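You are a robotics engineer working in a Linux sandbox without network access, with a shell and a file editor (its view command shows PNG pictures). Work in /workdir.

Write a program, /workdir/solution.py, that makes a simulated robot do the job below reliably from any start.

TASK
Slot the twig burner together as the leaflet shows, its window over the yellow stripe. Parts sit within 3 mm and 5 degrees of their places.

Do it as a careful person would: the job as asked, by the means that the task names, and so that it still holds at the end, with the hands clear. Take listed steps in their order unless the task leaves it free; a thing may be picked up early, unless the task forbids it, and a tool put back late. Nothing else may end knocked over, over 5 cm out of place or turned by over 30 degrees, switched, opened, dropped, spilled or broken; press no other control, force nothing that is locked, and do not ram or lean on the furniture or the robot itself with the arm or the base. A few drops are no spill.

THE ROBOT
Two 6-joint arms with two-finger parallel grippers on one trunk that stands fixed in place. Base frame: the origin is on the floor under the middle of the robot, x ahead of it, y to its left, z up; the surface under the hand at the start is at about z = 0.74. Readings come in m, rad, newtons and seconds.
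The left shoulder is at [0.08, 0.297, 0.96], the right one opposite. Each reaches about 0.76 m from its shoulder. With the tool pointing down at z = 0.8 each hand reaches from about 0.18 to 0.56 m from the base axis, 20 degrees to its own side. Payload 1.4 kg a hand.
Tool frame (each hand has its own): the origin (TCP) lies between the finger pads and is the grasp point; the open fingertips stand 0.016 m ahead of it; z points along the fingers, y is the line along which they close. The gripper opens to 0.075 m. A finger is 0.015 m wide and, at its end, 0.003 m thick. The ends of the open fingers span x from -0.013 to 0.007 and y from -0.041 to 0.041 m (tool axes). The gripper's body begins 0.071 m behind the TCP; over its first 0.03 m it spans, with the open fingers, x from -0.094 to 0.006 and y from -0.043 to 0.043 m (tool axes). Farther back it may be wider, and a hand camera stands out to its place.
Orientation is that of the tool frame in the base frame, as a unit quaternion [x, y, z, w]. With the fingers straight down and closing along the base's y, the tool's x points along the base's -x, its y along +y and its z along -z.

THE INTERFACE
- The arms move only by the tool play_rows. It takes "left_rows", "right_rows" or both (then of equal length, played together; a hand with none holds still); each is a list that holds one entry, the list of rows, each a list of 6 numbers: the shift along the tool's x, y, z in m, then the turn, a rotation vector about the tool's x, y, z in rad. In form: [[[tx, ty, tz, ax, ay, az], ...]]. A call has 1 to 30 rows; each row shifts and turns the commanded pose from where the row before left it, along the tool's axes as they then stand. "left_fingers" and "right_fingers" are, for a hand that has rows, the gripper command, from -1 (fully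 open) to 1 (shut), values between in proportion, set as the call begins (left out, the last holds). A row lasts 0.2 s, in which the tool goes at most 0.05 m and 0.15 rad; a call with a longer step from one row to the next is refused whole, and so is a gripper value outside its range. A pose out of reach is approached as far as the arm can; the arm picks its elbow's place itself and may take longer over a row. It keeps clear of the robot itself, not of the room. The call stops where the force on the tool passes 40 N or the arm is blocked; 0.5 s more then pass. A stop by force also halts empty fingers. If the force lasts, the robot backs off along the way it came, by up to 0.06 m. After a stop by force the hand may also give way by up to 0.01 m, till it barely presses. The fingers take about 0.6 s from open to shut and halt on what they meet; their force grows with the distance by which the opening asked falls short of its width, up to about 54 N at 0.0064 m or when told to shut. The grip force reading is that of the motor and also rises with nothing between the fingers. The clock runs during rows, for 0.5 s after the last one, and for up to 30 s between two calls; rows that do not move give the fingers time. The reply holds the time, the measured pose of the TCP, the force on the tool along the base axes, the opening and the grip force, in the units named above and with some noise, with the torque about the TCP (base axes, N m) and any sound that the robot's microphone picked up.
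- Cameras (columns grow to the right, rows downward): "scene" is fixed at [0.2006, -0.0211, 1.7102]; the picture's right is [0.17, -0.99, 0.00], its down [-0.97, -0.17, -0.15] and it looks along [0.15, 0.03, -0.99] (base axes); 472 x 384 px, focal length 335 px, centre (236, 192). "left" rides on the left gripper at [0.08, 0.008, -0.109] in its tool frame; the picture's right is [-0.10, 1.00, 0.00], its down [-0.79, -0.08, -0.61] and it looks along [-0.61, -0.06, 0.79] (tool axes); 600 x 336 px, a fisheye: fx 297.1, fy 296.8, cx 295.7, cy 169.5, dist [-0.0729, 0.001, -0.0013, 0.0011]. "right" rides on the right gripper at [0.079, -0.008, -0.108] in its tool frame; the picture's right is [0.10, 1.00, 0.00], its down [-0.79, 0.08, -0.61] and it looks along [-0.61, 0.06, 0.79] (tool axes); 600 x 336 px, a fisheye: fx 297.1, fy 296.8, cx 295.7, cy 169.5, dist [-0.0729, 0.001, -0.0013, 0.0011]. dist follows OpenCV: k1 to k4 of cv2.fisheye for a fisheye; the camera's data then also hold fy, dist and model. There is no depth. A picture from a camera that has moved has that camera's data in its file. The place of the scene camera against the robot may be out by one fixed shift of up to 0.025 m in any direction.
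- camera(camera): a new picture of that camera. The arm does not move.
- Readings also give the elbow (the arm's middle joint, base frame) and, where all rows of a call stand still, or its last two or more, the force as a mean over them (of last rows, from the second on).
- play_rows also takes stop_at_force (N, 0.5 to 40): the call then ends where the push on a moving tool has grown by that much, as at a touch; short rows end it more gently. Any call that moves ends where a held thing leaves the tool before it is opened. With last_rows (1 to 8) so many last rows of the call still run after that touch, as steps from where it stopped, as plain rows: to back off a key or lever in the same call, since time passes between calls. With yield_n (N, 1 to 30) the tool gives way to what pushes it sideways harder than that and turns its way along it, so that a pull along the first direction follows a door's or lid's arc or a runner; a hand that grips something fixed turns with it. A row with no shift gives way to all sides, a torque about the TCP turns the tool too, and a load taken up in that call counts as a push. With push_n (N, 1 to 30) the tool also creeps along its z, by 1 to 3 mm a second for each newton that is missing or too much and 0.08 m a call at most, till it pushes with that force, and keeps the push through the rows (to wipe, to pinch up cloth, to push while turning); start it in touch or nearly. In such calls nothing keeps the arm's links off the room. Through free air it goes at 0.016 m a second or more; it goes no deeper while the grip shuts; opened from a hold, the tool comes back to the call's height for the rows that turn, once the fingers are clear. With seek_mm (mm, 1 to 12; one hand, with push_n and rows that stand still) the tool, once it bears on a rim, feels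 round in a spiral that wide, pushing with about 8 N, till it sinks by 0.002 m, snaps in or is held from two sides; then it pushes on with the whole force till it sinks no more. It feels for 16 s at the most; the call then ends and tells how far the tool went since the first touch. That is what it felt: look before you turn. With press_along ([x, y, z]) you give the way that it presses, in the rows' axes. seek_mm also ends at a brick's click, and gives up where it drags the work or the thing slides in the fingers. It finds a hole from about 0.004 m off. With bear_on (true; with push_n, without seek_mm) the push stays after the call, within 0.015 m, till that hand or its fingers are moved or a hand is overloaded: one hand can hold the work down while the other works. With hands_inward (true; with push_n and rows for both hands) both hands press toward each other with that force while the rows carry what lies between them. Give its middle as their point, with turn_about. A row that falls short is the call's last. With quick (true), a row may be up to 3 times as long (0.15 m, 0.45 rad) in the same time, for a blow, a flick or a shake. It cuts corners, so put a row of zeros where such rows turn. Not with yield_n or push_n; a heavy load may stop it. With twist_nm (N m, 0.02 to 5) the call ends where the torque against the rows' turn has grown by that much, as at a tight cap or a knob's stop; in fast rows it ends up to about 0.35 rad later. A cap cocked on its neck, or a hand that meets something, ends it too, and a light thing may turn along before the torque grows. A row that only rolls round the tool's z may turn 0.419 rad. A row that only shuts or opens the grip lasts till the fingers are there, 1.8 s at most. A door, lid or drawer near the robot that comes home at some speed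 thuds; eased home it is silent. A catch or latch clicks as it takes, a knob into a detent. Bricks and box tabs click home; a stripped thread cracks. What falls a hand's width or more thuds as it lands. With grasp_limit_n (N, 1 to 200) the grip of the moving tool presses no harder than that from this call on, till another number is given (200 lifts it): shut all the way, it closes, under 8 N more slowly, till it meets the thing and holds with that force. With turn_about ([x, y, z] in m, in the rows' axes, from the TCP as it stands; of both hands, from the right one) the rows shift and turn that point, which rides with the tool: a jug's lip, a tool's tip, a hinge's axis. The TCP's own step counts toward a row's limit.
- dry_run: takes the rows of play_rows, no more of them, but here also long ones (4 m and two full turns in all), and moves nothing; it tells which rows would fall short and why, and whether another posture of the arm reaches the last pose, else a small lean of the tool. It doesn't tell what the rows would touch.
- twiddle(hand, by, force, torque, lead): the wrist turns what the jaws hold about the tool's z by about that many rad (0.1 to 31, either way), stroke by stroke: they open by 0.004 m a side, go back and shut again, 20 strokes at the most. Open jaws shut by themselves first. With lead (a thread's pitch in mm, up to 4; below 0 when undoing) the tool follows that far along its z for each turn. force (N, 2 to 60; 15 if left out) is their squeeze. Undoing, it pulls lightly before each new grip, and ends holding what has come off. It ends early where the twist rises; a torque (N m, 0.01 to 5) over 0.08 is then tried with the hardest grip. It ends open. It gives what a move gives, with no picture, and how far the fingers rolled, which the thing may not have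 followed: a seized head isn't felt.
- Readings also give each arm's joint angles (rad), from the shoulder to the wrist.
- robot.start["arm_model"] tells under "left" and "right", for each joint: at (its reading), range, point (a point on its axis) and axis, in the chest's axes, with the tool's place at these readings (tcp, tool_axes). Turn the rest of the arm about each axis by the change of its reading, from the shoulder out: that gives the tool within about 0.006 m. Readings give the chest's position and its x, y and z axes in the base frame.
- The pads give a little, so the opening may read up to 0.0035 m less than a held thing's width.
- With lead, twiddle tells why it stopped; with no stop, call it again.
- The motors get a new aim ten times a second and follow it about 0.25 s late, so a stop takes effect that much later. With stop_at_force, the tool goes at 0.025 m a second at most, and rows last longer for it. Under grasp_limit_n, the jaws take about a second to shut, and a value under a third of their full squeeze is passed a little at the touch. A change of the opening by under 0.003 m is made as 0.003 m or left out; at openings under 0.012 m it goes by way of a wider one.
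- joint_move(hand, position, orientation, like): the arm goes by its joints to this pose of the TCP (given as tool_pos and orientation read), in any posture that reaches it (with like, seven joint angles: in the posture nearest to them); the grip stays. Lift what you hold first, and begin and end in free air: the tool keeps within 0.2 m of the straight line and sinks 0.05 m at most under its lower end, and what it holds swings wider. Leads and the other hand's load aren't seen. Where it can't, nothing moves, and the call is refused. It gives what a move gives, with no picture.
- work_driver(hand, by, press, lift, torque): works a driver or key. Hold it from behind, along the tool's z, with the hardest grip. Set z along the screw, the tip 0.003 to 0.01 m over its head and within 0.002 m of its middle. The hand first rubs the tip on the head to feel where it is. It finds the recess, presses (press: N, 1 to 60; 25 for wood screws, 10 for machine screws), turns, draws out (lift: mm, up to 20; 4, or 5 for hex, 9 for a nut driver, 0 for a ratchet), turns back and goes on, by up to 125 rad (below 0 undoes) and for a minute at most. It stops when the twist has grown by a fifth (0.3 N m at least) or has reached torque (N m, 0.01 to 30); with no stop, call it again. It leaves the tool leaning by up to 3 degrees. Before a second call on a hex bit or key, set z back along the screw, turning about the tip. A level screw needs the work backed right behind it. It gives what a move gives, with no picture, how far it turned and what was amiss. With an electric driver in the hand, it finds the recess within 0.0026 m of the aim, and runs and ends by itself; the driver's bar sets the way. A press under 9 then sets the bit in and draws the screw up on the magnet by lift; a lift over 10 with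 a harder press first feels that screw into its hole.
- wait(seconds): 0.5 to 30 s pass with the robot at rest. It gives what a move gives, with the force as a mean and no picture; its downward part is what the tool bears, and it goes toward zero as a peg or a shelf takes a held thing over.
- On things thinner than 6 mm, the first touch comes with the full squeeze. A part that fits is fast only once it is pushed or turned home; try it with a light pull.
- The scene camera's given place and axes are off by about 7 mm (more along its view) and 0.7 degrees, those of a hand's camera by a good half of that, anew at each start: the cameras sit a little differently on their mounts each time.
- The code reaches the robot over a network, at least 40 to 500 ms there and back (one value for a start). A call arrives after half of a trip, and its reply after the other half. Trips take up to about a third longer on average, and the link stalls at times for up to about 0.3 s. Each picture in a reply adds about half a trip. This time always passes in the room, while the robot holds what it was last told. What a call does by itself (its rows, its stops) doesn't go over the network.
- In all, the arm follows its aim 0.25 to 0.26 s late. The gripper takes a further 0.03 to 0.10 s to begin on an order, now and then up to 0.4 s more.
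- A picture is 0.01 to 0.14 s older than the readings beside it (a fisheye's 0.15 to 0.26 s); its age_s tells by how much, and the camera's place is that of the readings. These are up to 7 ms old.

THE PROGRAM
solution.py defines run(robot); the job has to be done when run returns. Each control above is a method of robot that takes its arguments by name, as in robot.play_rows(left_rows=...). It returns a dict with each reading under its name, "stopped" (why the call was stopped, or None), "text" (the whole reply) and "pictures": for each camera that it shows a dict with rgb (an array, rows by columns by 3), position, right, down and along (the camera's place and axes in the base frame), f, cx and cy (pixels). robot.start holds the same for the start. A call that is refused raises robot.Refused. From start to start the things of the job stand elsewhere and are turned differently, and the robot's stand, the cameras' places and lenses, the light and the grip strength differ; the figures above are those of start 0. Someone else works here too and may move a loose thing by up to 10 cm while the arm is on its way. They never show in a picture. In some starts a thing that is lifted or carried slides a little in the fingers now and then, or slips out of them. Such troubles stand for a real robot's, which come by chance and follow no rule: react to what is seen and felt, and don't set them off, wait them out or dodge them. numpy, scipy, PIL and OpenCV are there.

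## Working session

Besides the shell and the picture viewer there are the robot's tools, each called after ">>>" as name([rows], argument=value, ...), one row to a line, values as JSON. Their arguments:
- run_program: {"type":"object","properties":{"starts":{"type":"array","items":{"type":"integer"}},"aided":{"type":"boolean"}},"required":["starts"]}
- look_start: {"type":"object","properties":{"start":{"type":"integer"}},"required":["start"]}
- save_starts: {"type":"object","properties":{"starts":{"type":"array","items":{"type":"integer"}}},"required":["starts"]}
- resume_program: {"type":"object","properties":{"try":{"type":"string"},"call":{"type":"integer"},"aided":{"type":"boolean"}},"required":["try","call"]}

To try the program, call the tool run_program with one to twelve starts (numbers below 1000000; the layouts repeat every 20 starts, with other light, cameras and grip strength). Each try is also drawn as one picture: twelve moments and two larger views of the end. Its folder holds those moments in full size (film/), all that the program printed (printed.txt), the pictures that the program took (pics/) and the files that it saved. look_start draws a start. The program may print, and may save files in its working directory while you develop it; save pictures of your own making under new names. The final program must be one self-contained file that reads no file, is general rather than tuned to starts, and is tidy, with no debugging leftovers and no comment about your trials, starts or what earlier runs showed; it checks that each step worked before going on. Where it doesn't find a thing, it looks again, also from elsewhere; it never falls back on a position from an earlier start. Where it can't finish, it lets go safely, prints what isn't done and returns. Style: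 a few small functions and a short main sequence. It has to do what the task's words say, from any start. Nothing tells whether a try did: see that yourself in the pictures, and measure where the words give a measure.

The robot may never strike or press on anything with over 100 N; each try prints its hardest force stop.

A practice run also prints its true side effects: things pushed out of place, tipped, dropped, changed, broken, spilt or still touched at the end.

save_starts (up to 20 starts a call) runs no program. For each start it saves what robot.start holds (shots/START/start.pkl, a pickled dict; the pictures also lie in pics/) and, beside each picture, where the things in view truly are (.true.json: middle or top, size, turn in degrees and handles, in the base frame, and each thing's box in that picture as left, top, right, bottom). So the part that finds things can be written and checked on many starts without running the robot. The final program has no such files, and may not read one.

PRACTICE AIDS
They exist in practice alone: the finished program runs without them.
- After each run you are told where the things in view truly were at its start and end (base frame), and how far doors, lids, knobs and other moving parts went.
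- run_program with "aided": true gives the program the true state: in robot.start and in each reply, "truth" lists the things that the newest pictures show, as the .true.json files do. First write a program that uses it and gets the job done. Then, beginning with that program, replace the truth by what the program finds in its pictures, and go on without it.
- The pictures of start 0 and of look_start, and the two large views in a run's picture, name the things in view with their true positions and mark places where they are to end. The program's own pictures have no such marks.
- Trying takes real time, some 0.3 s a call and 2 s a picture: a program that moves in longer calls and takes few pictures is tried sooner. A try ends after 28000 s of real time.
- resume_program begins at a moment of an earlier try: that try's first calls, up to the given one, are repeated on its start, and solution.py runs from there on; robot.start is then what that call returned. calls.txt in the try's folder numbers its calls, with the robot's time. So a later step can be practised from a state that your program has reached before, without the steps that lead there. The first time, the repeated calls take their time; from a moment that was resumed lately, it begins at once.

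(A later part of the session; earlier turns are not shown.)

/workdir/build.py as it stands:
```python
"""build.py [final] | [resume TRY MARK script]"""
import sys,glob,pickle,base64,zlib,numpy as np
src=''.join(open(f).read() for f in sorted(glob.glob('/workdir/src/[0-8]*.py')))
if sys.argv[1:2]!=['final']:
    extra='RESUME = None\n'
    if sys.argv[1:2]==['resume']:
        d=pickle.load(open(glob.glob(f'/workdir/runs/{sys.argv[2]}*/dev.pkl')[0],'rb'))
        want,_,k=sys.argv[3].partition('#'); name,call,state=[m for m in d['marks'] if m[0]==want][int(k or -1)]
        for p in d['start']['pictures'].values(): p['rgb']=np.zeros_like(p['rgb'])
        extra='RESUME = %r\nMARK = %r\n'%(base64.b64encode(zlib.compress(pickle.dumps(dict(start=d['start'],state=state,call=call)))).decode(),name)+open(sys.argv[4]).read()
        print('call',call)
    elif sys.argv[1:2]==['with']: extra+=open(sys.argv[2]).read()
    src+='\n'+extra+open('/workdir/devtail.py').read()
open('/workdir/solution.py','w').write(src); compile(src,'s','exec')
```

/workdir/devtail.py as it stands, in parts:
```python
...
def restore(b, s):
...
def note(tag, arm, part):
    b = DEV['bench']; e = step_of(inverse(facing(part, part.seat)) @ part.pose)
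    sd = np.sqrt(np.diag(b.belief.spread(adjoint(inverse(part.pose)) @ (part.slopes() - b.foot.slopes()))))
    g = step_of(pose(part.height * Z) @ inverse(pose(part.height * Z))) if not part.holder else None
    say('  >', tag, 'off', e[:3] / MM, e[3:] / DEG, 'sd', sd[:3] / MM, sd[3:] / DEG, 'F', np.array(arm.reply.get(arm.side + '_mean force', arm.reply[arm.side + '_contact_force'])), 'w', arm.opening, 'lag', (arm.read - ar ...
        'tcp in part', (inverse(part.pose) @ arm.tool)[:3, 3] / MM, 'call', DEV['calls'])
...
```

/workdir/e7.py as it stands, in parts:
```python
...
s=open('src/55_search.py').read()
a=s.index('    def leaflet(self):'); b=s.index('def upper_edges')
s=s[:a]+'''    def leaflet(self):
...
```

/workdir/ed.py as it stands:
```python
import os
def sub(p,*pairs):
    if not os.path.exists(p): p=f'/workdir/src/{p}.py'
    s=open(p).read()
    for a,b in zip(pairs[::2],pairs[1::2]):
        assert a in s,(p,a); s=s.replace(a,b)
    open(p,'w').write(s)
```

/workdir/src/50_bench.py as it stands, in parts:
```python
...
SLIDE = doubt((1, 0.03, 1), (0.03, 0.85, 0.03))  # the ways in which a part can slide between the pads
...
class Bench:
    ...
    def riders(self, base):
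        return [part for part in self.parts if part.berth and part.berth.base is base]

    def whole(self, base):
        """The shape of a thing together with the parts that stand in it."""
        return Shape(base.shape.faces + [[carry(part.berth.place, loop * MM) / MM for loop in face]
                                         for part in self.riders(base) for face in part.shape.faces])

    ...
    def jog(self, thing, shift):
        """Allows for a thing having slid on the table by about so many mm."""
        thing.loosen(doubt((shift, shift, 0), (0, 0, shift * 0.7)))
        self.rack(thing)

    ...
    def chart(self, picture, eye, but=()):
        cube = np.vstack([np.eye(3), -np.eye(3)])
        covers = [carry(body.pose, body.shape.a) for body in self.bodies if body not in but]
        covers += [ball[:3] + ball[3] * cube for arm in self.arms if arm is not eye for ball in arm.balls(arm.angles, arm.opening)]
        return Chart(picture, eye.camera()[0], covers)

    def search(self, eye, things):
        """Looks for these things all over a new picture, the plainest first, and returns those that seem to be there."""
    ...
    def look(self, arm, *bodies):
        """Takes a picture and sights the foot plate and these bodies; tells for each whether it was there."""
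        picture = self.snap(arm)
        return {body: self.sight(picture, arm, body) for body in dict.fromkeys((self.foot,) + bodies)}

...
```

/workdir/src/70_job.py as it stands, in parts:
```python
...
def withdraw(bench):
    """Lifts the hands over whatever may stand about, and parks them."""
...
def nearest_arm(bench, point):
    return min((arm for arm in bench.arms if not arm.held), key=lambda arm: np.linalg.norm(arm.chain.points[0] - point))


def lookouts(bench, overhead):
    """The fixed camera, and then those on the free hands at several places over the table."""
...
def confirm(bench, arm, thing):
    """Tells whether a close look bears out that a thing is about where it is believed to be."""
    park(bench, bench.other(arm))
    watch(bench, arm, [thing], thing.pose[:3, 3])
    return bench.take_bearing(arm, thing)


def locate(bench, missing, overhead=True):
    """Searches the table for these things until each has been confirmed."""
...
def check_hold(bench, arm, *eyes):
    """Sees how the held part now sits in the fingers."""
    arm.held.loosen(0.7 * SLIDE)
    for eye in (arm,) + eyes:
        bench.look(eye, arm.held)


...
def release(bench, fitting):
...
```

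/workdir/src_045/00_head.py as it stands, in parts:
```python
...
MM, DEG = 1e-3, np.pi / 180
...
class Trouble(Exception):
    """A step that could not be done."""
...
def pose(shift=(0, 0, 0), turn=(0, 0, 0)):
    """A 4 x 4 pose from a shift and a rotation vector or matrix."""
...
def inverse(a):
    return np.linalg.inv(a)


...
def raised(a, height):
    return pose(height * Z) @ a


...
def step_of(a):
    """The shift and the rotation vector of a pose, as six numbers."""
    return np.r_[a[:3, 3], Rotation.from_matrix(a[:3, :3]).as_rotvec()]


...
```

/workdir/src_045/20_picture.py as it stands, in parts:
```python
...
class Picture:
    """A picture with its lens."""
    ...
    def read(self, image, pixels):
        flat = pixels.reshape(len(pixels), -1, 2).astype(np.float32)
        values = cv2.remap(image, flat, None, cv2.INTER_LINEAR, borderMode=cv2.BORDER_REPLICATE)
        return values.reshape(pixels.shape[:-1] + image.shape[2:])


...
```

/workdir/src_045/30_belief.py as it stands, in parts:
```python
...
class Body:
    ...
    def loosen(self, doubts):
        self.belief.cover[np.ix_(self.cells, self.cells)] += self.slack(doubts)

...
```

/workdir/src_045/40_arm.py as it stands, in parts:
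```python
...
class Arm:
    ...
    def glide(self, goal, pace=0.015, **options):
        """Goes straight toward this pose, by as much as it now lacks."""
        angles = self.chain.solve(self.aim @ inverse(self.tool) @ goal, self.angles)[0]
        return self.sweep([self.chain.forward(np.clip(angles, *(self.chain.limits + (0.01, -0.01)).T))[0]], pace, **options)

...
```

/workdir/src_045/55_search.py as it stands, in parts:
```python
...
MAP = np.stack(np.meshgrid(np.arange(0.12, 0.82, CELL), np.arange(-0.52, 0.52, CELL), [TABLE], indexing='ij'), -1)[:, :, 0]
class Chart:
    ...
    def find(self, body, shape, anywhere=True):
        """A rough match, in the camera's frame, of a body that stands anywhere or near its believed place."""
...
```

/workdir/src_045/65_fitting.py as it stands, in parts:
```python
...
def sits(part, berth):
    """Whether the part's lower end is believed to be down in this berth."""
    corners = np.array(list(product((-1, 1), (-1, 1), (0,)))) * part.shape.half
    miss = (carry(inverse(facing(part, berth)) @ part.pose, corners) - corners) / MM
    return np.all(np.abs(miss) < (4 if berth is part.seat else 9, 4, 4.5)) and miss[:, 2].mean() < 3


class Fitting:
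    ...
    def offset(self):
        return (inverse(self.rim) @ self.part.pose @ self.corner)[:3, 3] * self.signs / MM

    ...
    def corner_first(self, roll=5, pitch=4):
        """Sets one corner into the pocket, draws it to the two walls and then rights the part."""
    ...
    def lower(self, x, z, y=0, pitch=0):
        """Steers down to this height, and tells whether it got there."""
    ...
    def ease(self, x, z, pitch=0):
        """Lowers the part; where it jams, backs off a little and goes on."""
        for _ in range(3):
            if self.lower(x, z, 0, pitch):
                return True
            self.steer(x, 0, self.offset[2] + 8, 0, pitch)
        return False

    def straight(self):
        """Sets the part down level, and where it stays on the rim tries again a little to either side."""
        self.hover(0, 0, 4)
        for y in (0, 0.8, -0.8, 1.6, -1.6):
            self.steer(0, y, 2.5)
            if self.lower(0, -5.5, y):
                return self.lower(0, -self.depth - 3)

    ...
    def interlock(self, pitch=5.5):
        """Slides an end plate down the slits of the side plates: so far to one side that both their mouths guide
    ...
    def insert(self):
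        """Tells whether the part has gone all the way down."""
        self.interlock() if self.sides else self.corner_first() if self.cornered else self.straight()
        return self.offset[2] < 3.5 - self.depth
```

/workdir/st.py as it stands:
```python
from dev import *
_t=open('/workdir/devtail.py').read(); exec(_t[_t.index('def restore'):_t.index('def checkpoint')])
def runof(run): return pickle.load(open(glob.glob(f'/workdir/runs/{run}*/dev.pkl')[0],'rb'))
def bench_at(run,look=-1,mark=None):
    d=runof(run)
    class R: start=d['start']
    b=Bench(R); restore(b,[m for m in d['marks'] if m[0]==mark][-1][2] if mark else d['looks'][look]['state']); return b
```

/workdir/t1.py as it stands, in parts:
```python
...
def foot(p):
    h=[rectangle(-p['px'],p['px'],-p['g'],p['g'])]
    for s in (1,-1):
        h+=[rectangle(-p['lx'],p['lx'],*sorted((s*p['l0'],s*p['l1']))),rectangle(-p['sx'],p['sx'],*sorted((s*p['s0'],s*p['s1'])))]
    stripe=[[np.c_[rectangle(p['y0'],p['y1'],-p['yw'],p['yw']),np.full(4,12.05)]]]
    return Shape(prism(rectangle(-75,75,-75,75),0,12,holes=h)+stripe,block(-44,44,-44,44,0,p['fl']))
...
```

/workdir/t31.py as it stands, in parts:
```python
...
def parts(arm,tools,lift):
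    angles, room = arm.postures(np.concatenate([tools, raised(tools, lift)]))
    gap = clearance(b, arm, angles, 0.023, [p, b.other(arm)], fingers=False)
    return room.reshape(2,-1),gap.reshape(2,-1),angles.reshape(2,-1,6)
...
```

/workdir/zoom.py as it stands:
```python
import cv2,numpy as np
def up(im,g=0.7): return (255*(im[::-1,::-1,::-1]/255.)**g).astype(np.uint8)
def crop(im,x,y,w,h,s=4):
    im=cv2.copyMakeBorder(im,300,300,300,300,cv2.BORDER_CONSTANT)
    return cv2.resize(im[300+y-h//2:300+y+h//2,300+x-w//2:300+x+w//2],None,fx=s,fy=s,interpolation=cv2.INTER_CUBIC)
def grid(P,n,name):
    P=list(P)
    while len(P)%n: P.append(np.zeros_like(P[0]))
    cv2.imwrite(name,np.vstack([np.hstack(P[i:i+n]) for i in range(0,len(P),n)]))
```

```bash
cd /workdir && cat > /tmp/e.py <<'E'
from ed import sub
sub('65_fitting', "                return self.lower(0, -self.depth - 3)", "                return self.lower(0, -self.depth)",
"""            if self.ease(0, -66) and self.ease(0, -110):
                self.lower(0, -114)
""", """            if self.ease(0, -66):
                self.ease(0, -self.depth)
""",
'''        """Tells whether the part has gone all the way down."""
        self.interlock() if self.sides else self.corner_first() if self.cornered else self.straight()
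        return self.offset[2] < 3.5 - self.depth
''', '''        """Slots the part in and presses it home; tells whether it is seen to sit."""
        self.interlock() if self.sides else self.corner_first() if self.cornered else self.straight()
        for _ in range(3):
            if self.offset[2] > 4.5 - self.depth:
                return False
            self.arm.glide(raised(self.arm.tool, -4 * MM))
            self.bench.jog(self.berth.base, 0.5)
            self.bench.check_hold(self.arm, *self.eyes[:-1])
            note('tried', self.arm, self.part)
            if self.offset[2] < 1.5 - self.depth:
                break
        return sits(self.part, self.berth)
''')
sub('70_job', """        if fitting.insert():
            bench.jog(berth.base, 0.5)
            check_hold(bench, arm, *fitting.eyes[:-1])
            note('tried', arm, part)
            if sits(part, berth):
                return release(bench, fitting)
""", """        if fitting.insert():
            return release(bench, fitting)
""", '''def check_hold(bench, arm, *eyes):
    """Sees how the held part now sits in the fingers."""
    arm.held.loosen(0.7 * SLIDE)
    for eye in (arm,) + eyes:
        bench.look(eye, arm.held)


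''', '', "check_hold(bench, arm)", "bench.check_hold(arm)",
'''    withdraw(bench)
    for eye in lookouts(bench, overhead):
        former = {body: body.place for thing in missing for body in [thing] + bench.riders(thing)}
        for thing in bench.search(eye, missing):
            bench.jog(thing, 12)
            if confirm(bench, nearest_arm(bench, thing.pose[:3, 3]), thing):
                missing.remove(thing)
            else:
''', '''    withdraw(bench)
    refuted = {thing: [] for thing in missing}
    for eye in lookouts(bench, overhead):
        former = {body: body.place for thing in refuted for body in [thing] + bench.riders(thing)}
        for thing in bench.search(eye, refuted):
            bench.jog(thing, 12)
            refuted[thing].append(thing.pose[:3, 3])
            if confirm(bench, nearest_arm(bench, thing.pose[:3, 3]), thing):
                del refuted[thing]
            else:
''', """        if not missing:
            bench.wary = not bench.surveyed
            return
    raise Trouble(f'the {missing[0].name} is not to be found')""", """        if not refuted:
            bench.wary = not bench.surveyed
            return
    raise Trouble(f'the {list(refuted)[0].name} is not to be found')""", "locate(bench, list(things))", "locate(bench, things)",
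"""    if overhead:
        yield bench.overhead
""", """    yield from [bench.overhead] * 2 * overhead
""")
sub('50_bench', '''        """Looks for these things all over a new picture, the plainest first, and returns those that seem to be there."""''',
'''        """Looks for things all over a new picture, the plainest first, and returns those that seem to be there.
        `things` gives for each the spots where it has been looked for in vain."""''',
".find(thing, self.whole(thing))", ".find(thing, self.whole(thing), things[thing])",
'''    def blur(self''', '''    def check_hold(self, arm, *eyes):
        """Sees how the held part now sits in the fingers."""
        arm.held.loosen(0.7 * SLIDE)
        for eye in (arm,) + eyes:
            self.look(eye, arm.held)

    def blur(self''')
sub('55_search', "def find(self, body, shape, anywhere=True):", "def find(self, body, shape, refuted=(), anywhere=True):",
"""        best, yaws = (-1, None)""", """        unlikely = sum(0.2 * (np.linalg.norm(MAP - spot, axis=2) < 0.05) for spot in refuted)
        best, yaws = (-1, None)""",
"""            if not anywhere:
                score = score / 2 - 20 * np.sum((MAP - body.pose[:3, 3]) ** 2, 2)
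""", """            score = score - unlikely if anywhere else score / 2 - 20 * np.sum((MAP - body.pose[:3, 3]) ** 2, 2)
""")
E
PYTHONPATH=. python3 /tmp/e.py; grep -n "check_hold" src/*.py; cat > t40.py <<'E'
"""first scene search of the survey: which are wrong, and what a second search with refuted spots gives"""
import sys,glob
from st import *
import builtins
def say(*a): pass
import dev; dev.say=say
for d in sorted(glob.glob('runs/04[56]*'))[int(sys.argv[1])::2]:
    run=d.split('/')[1]; D=runof(run)
    i=[k for k,L in enumerate(D['looks']) if L['side']=='scene'][2]
    b=bench_at(run,look=i); ref=bench_at(run); restore(ref,D['marks'][0][2])
    if b.foot.place is None: continue
    true={t.name:t.pose[:3,3] for t in ref.bodies}
    pic=Picture(D['looks'][i]['data']); b.snap=lambda eye:pic
    things={t:[] for t in b.combs+[b.parts[7],b.parts[0]]}; out=[]
    for rnd in range(3):
        for t in b.search(b.overhead,things):
            e=np.linalg.norm(t.pose[:3,3]-true[t.name])
            if e<.035: del things[t]
            else:
                out.append(f'{rnd}:{t.name}:{e*1e3:.0f}'); things[t].append(t.pose[:3,3])
                for o in [t]+b.riders(t): o.place=None
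        if not things: break
    print(run,out,'LEFT',[t.name for t in things])
E
export OMP_NUM_THREADS=1 OPENBLAS_NUM_THREADS=1; time (python3 t40.py 0 > /tmp/a0 & python3 t40.py 1 > /tmp/a1; wait); cat /tmp/a0 /tmp/a1 | grep -v '\[\] LEFT \[\]'
```

```text
src/50_bench.py:170:    def check_hold(self, arm, *eyes):
src/65_fitting.py:206:            self.bench.check_hold(self.arm, *self.eyes[:-1])
src/70_job.py:224:            bench.check_hold(arm)
src/70_job.py:234:        bench.check_hold(arm)
045_start124 [] LEFT ['liner comb', 'flue top', 'fire grate']
045_start135 ['0:bar comb:387', '0:liner comb:298'] LEFT []
045_start138 ['0:bar comb:437', '0:liner comb:397'] LEFT []
045_start142 ['0:bar comb:421', '0:liner comb:444'] LEFT []
046_start146 ['0:bar comb:296'] LEFT ['liner comb', 'plate comb', 'bar comb', 'fire grate']
046_start148 ['0:bar comb:487', '0:liner comb:438'] LEFT []
045_start134 ['0:bar comb:414', '0:liner comb:328'] LEFT []
045_start141 ['0:bar comb:419', '0:liner comb:297'] LEFT []
046_start154 ['0:bar comb:415', '0:liner comb:399'] LEFT []
046_start156 ['0:bar comb:401', '0:liner comb:314'] LEFT []
real	4m16.091s
user	7m48.883s
sys	0m3.047s
```

```bash
cd /workdir && python3 - <<'E'
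import cv2,glob,numpy as np
from zoom import grid
out=[]
for r in ('034_start117','043_start125'):
    fs=sorted(glob.glob(f'runs/{r}/film/*')); print(fs[-3:])
    for f in fs[-2:]:
        im=cv2.imread(f); out.append(cv2.resize(im,(800,int(800*im.shape[0]/im.shape[1]))))
grid(out,2,'view/a.png')
E
```

```text
['runs/034_start117/film/09_188s.png', 'runs/034_start117/film/10_219s.png', 'runs/034_start117/film/11_258s.png']
['runs/043_start125/film/09_239s.png', 'runs/043_start125/film/10_296s.png', 'runs/043_start125/film/11_357s.png']
```

View /workdir/view/a.png

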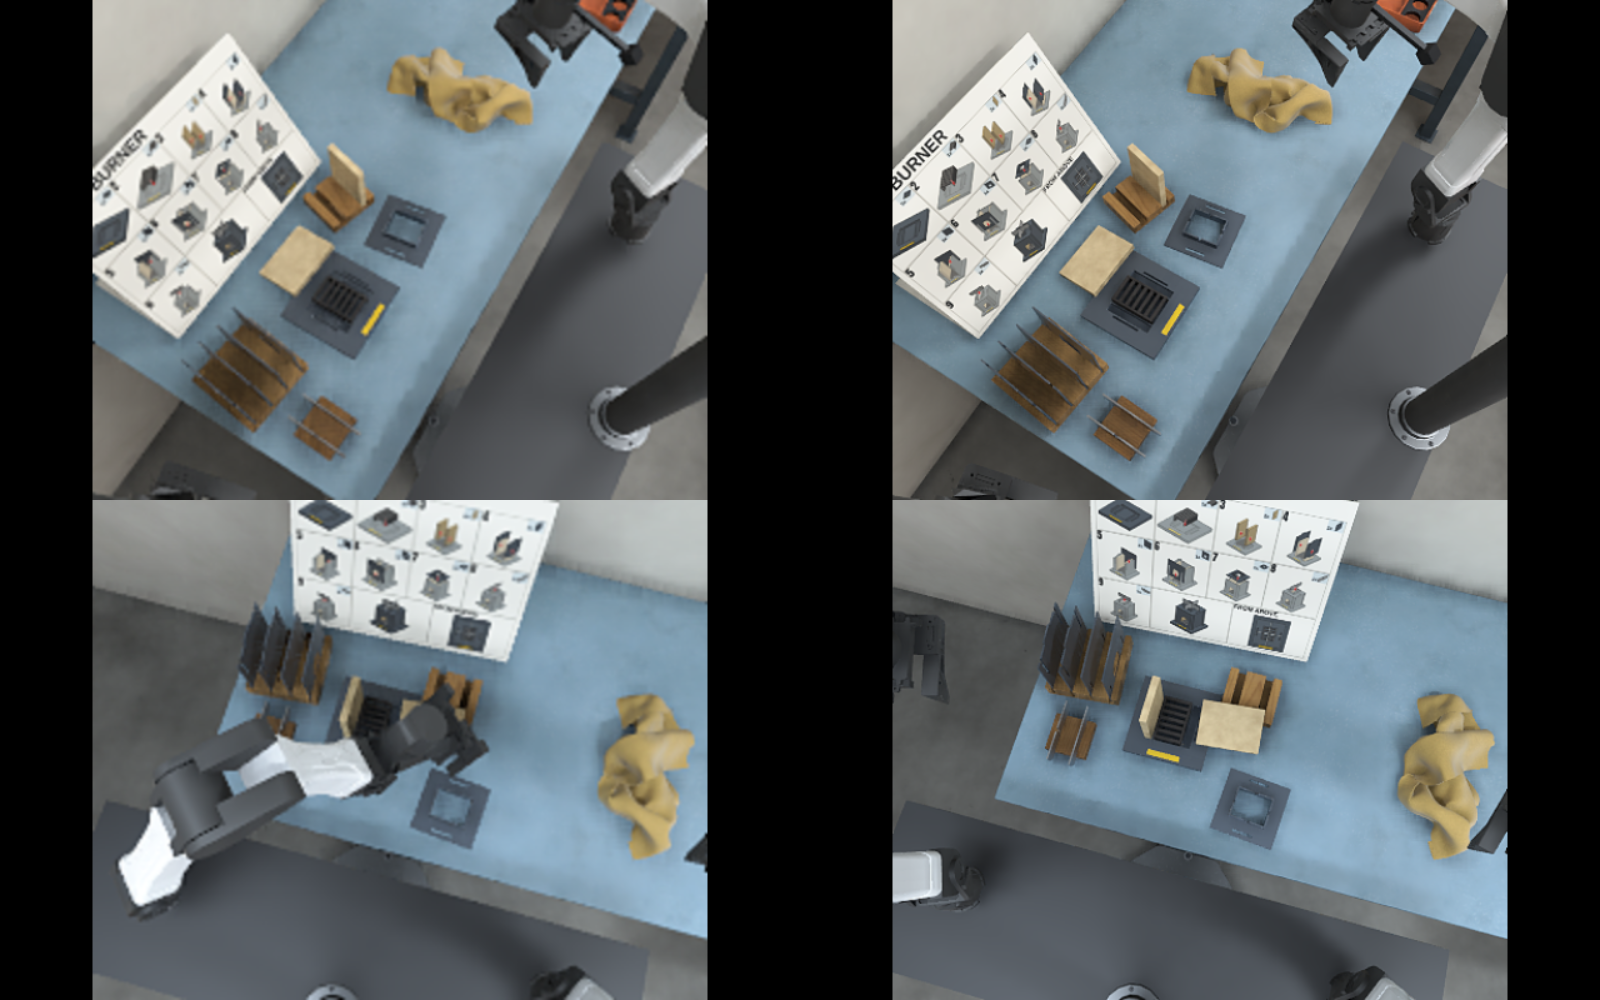

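```bash
cd /workdir && awk '/== mark pick fire/{f=1} /== mark pick left l/{f=0} f' runs/045_start134/log.txt | sed 's/  */ /g; s/\[ /\[/g; s/ sd \[[^]]*\] \[[^]]*\]//; s/ F \[.*tcp/ tcp/' | grep . | cut -c1-160; python3 build.py
```

```text
== mark pick fire grate call 55
 grip left (180, 30, -15, 0, 0.2, 0.0)
look 21 l | foot plate ok n276 q0.83 d1.7/0.4 | fire grate ok n242 q0.64 d1.6/0.2 
 grip left (180, 30, -15, 0, 0.2, 0.0)
look 22 l | fire grate ok n216 q0.67 d2.8/0.5 
look 23 l | fire grate ok n208 q0.64 d0.6/0.1 
look 24 l | fire grate ok n204 q0.66 d0.4/0.1 
 > gripped off [-146.6 -153.8 -4.3] [-0. -0.1 17.2] tcp in part [17.2 0.3 26.4] call 74
look 25 l | fire grate ok n195 q0.75 d13.2/0.3 SLID0.65 
 > lifted off [-157.8 -158.3 25.7] [0. 0.1 16.9] tcp in part [30.2 -0.2 27. ] call 77
look 26 l | foot plate ok n198 q0.80 d2.6/0.2 | fire grate ok n194 q0.72 d0.1/0.4 
== mark fit fire grate call 81
look 27 r | foot plate ok n199 q0.74 d4.5/0.5 | fire grate ok n236 q0.65 d0.5/0.0 
look 28 l | foot plate ok n198 q0.79 d0.1/0.0 | fire grate ok n195 q0.73 d0.0/0.0 
 [-3. -3. -3.5 5. 4. ] [-4.3 -4. -3.4]
 [-3. -3. -3.9 5. 4. 0. 6. ] [-3. 0.5 -4.2]
 [-3 0 -9 5 4 0 3] [-3.2 0.1 -6.9]
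 [0. 0. -8. 5. 4. 13.5 4. ] [1.6 -1.3 -5.8]
 [0. 0. -17.] [-1.1 -0.4 -9. ]
look 29 l | foot plate ok n172 q0.83 d0.8/0.1 | fire grate ok n182 q0.74 d0.1/0.1 
look 30 r | foot plate ok n188 q0.76 d0.2/0.0 | fire grate ok n214 q0.58 d0.1/0.0 
 > tried off [-0.7 0.6 -0.1] [-0.5 0.2 0.2] tcp in part [29.7 -0.1 27. ] call 95
look 31 r | foot plate ok n217 q0.74 d0.0/0.0 | fire grate ok n250 q0.59 d0.5/0.2 
look 32 l | foot plate ok n169 q0.83 d0.4/0.0 | fire grate ok n216 q0.80 d0.7/0.1 
 > left off [-0.7 -0.3 -0.1] [-0.2 0.1 0. ] tcp in part [24.5 1.5 71.7] call 100
```

```bash
cd /workdir && grep -n 'grate' runs/045_start134/log.txt | head -8 | sed 's/  */ /g' | sed 's/| [a-z ]*\(comb\|liner\|plate\|bar\|top\|fingers\) [^|]*//g' | cut -c1-200; grep -B2 'bearing .* fire grate' runs/045_start134/log.txt | grep look; python3 - <<'E'
from st import *
D=runof('045_start134')
print([i for i,L in enumerate(D['looks'][:26]) if any('grate' in s[0] for s in L['seen'])])
E
```

```text
17: search scene fire grate 0.45 [ 230. -125. 15.]
29: bearing right fire grate 0.56 0.67 221
30:| fire grate ok n263 q0.67 d0.2/0.1 
65:look 19 l | fire grate ok n227 q0.66 d1.5/0.1 
67:== mark pick fire grate call 55
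70:look 21 l | fire grate ok n242 q0.64 d1.6/0.2 
73:look 22 l | fire grate ok n216 q0.67 d2.8/0.5 
74:look 23 l | fire grate ok n208 q0.64 d0.6/0.1 
look 8 r 
[8, 19, 21, 22, 23, 24, 25]
```

```bash
cd /workdir && python3 show.py 045_start134 8 19 21 22 24 25 s=3.5 at=grate w=600 h=500 n=3 g=0.5
```

```text
(no output)
```

View /workdir/view/a.png

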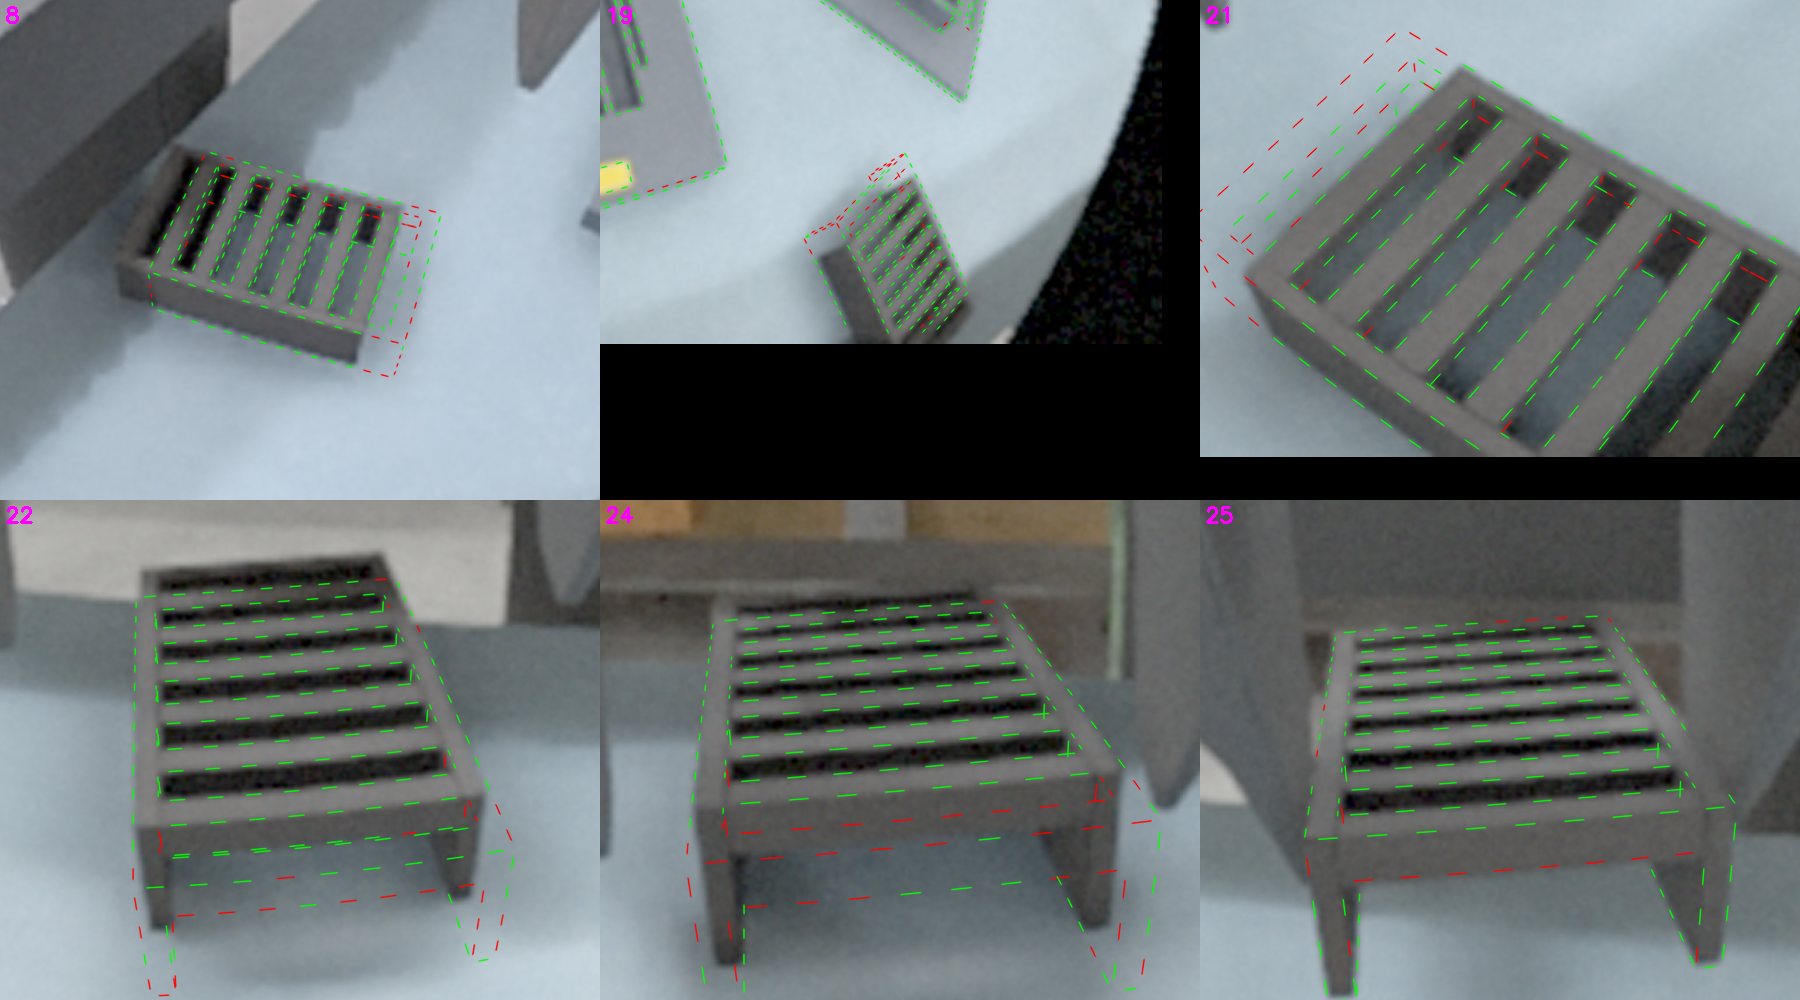

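```bash
cd /workdir && cat > /tmp/e.py <<'E'
from ed import sub
sub('50_bench', """        match = self.match(picture, arm, thing, whole=True, rough=rough)
""", """        guesses = [rough._replace(place=rough.place @ pose(bars * GRATE_PITCH * MM * X)) for bars in (0, -1, 1)]
        match = max((self.match(picture, arm, thing, whole=True, rough=guess) for guess in guesses), key=lambda match: match.quality)
""")
sub('15_parts', "(np.arange(6) - 2.5) * 12.7", "(np.arange(6) - 2.5) * GRATE_PITCH", "STRIPE = (-70.85, -60.85, -30, 30)\n", "STRIPE = (-70.85, -60.85, -30, 30)\nGRATE_PITCH = 12.7\n")
E
PYTHONPATH=. python3 /tmp/e.py; cat > t41.py <<'E'
import sys,glob,re
from st import *
for d in sorted(glob.glob('runs/04[56]*'))[int(sys.argv[1])::2]:
    run=d.split('/')[1]; D=runof(run); t=open(d+'/log.txt').read()
    for i in [int(x) for x in re.findall(r'look (\d+) [lr] *\n+ *bearing \w+ fire grate',t)][:3]:
        b=bench_at(run,look=i); L=D['looks'][i]; arm=[a for a in b.arms if a.side==L['side']][0]; pic=Picture(L['data']); g=b.parts[0]
        rough=b.chart(pic,arm,b.bodies).find(g,g.shape,anywhere=False)
        ms=[b.match(pic,arm,g,whole=True,rough=rough._replace(place=rough.place@pose(k*.0127*X))) for k in (0,-1,1)]
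        print(run[4:],i,*[f'{m.quality:.2f}@{step_of(inverse(rough.place)@m.place)[0]*1e3:.0f}' for m in ms],end=' | ')
print()
E
export OMP_NUM_THREADS=1 OPENBLAS_NUM_THREADS=1; python3 t41.py 0 > /tmp/a0 & python3 t41.py 1 > /tmp/a1; wait; cat /tmp/a0 /tmp/a1
```

```text
start124 9 0.72@0 0.75@0 0.76@0 | start124 19 0.76@0 0.76@0 0.76@0 | start135 7 0.65@-0 0.68@-0 0.68@-0 | start138 8 0.70@-1 0.70@-1 0.70@-1 | start140 8 0.68@1 0.74@1 0.73@1 | start142 7 0.71@-1 0.74@-1 0.73@-1 | start144 7 0.75@1 0.75@1 0.75@1 | start146 10 0.64@1 0.70@1 0.70@1 | start146 20 0.68@-2 0.68@-1 0.68@-2 | start148 9 0.63@-0 0.71@-0 0.71@-0 | start151 5 0.74@1 0.74@1 0.74@0 | start151 17 0.74@-1 0.74@-1 0.74@-1 | start153 8 0.68@1 0.74@1 0.74@1 | start155 8 0.65@0 0.70@0 0.70@0 | start157 7 0.73@2 0.74@2 0.73@2 | 
start134 8 0.67@-1 0.71@-14 0.67@-1 | start137 5 0.70@0 0.74@0 0.74@0 | start139 7 0.70@-0 0.75@-0 0.75@-0 | start141 5 0.64@-1 0.68@-0 0.69@-0 | start141 26 0.56@-1 0.61@-1 0.61@-1 | start141 29 0.61@-6 0.61@-6 0.61@-6 | start143 7 0.74@2 0.75@1 0.74@2 | start143 15 0.71@1 0.73@1 0.73@1 | start145 7 0.71@-0 0.76@-0 0.76@-0 | start147 8 0.70@-1 0.74@-1 0.74@-1 | start149 6 0.68@-1 0.67@-1 0.68@-1 | start149 15 0.65@1 0.66@1 0.65@1 | start152 8 0.68@0 0.72@0 0.72@0 | start154 8 0.71@1 0.71@1 0.72@1 | start156 8 0.70@-1 0.72@-1 0.72@-1 | start158 7 0.70@0 0.74@0 0.74@0 | 
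```

```bash
cd /workdir && python3 build.py
```

```text
(no output)
```

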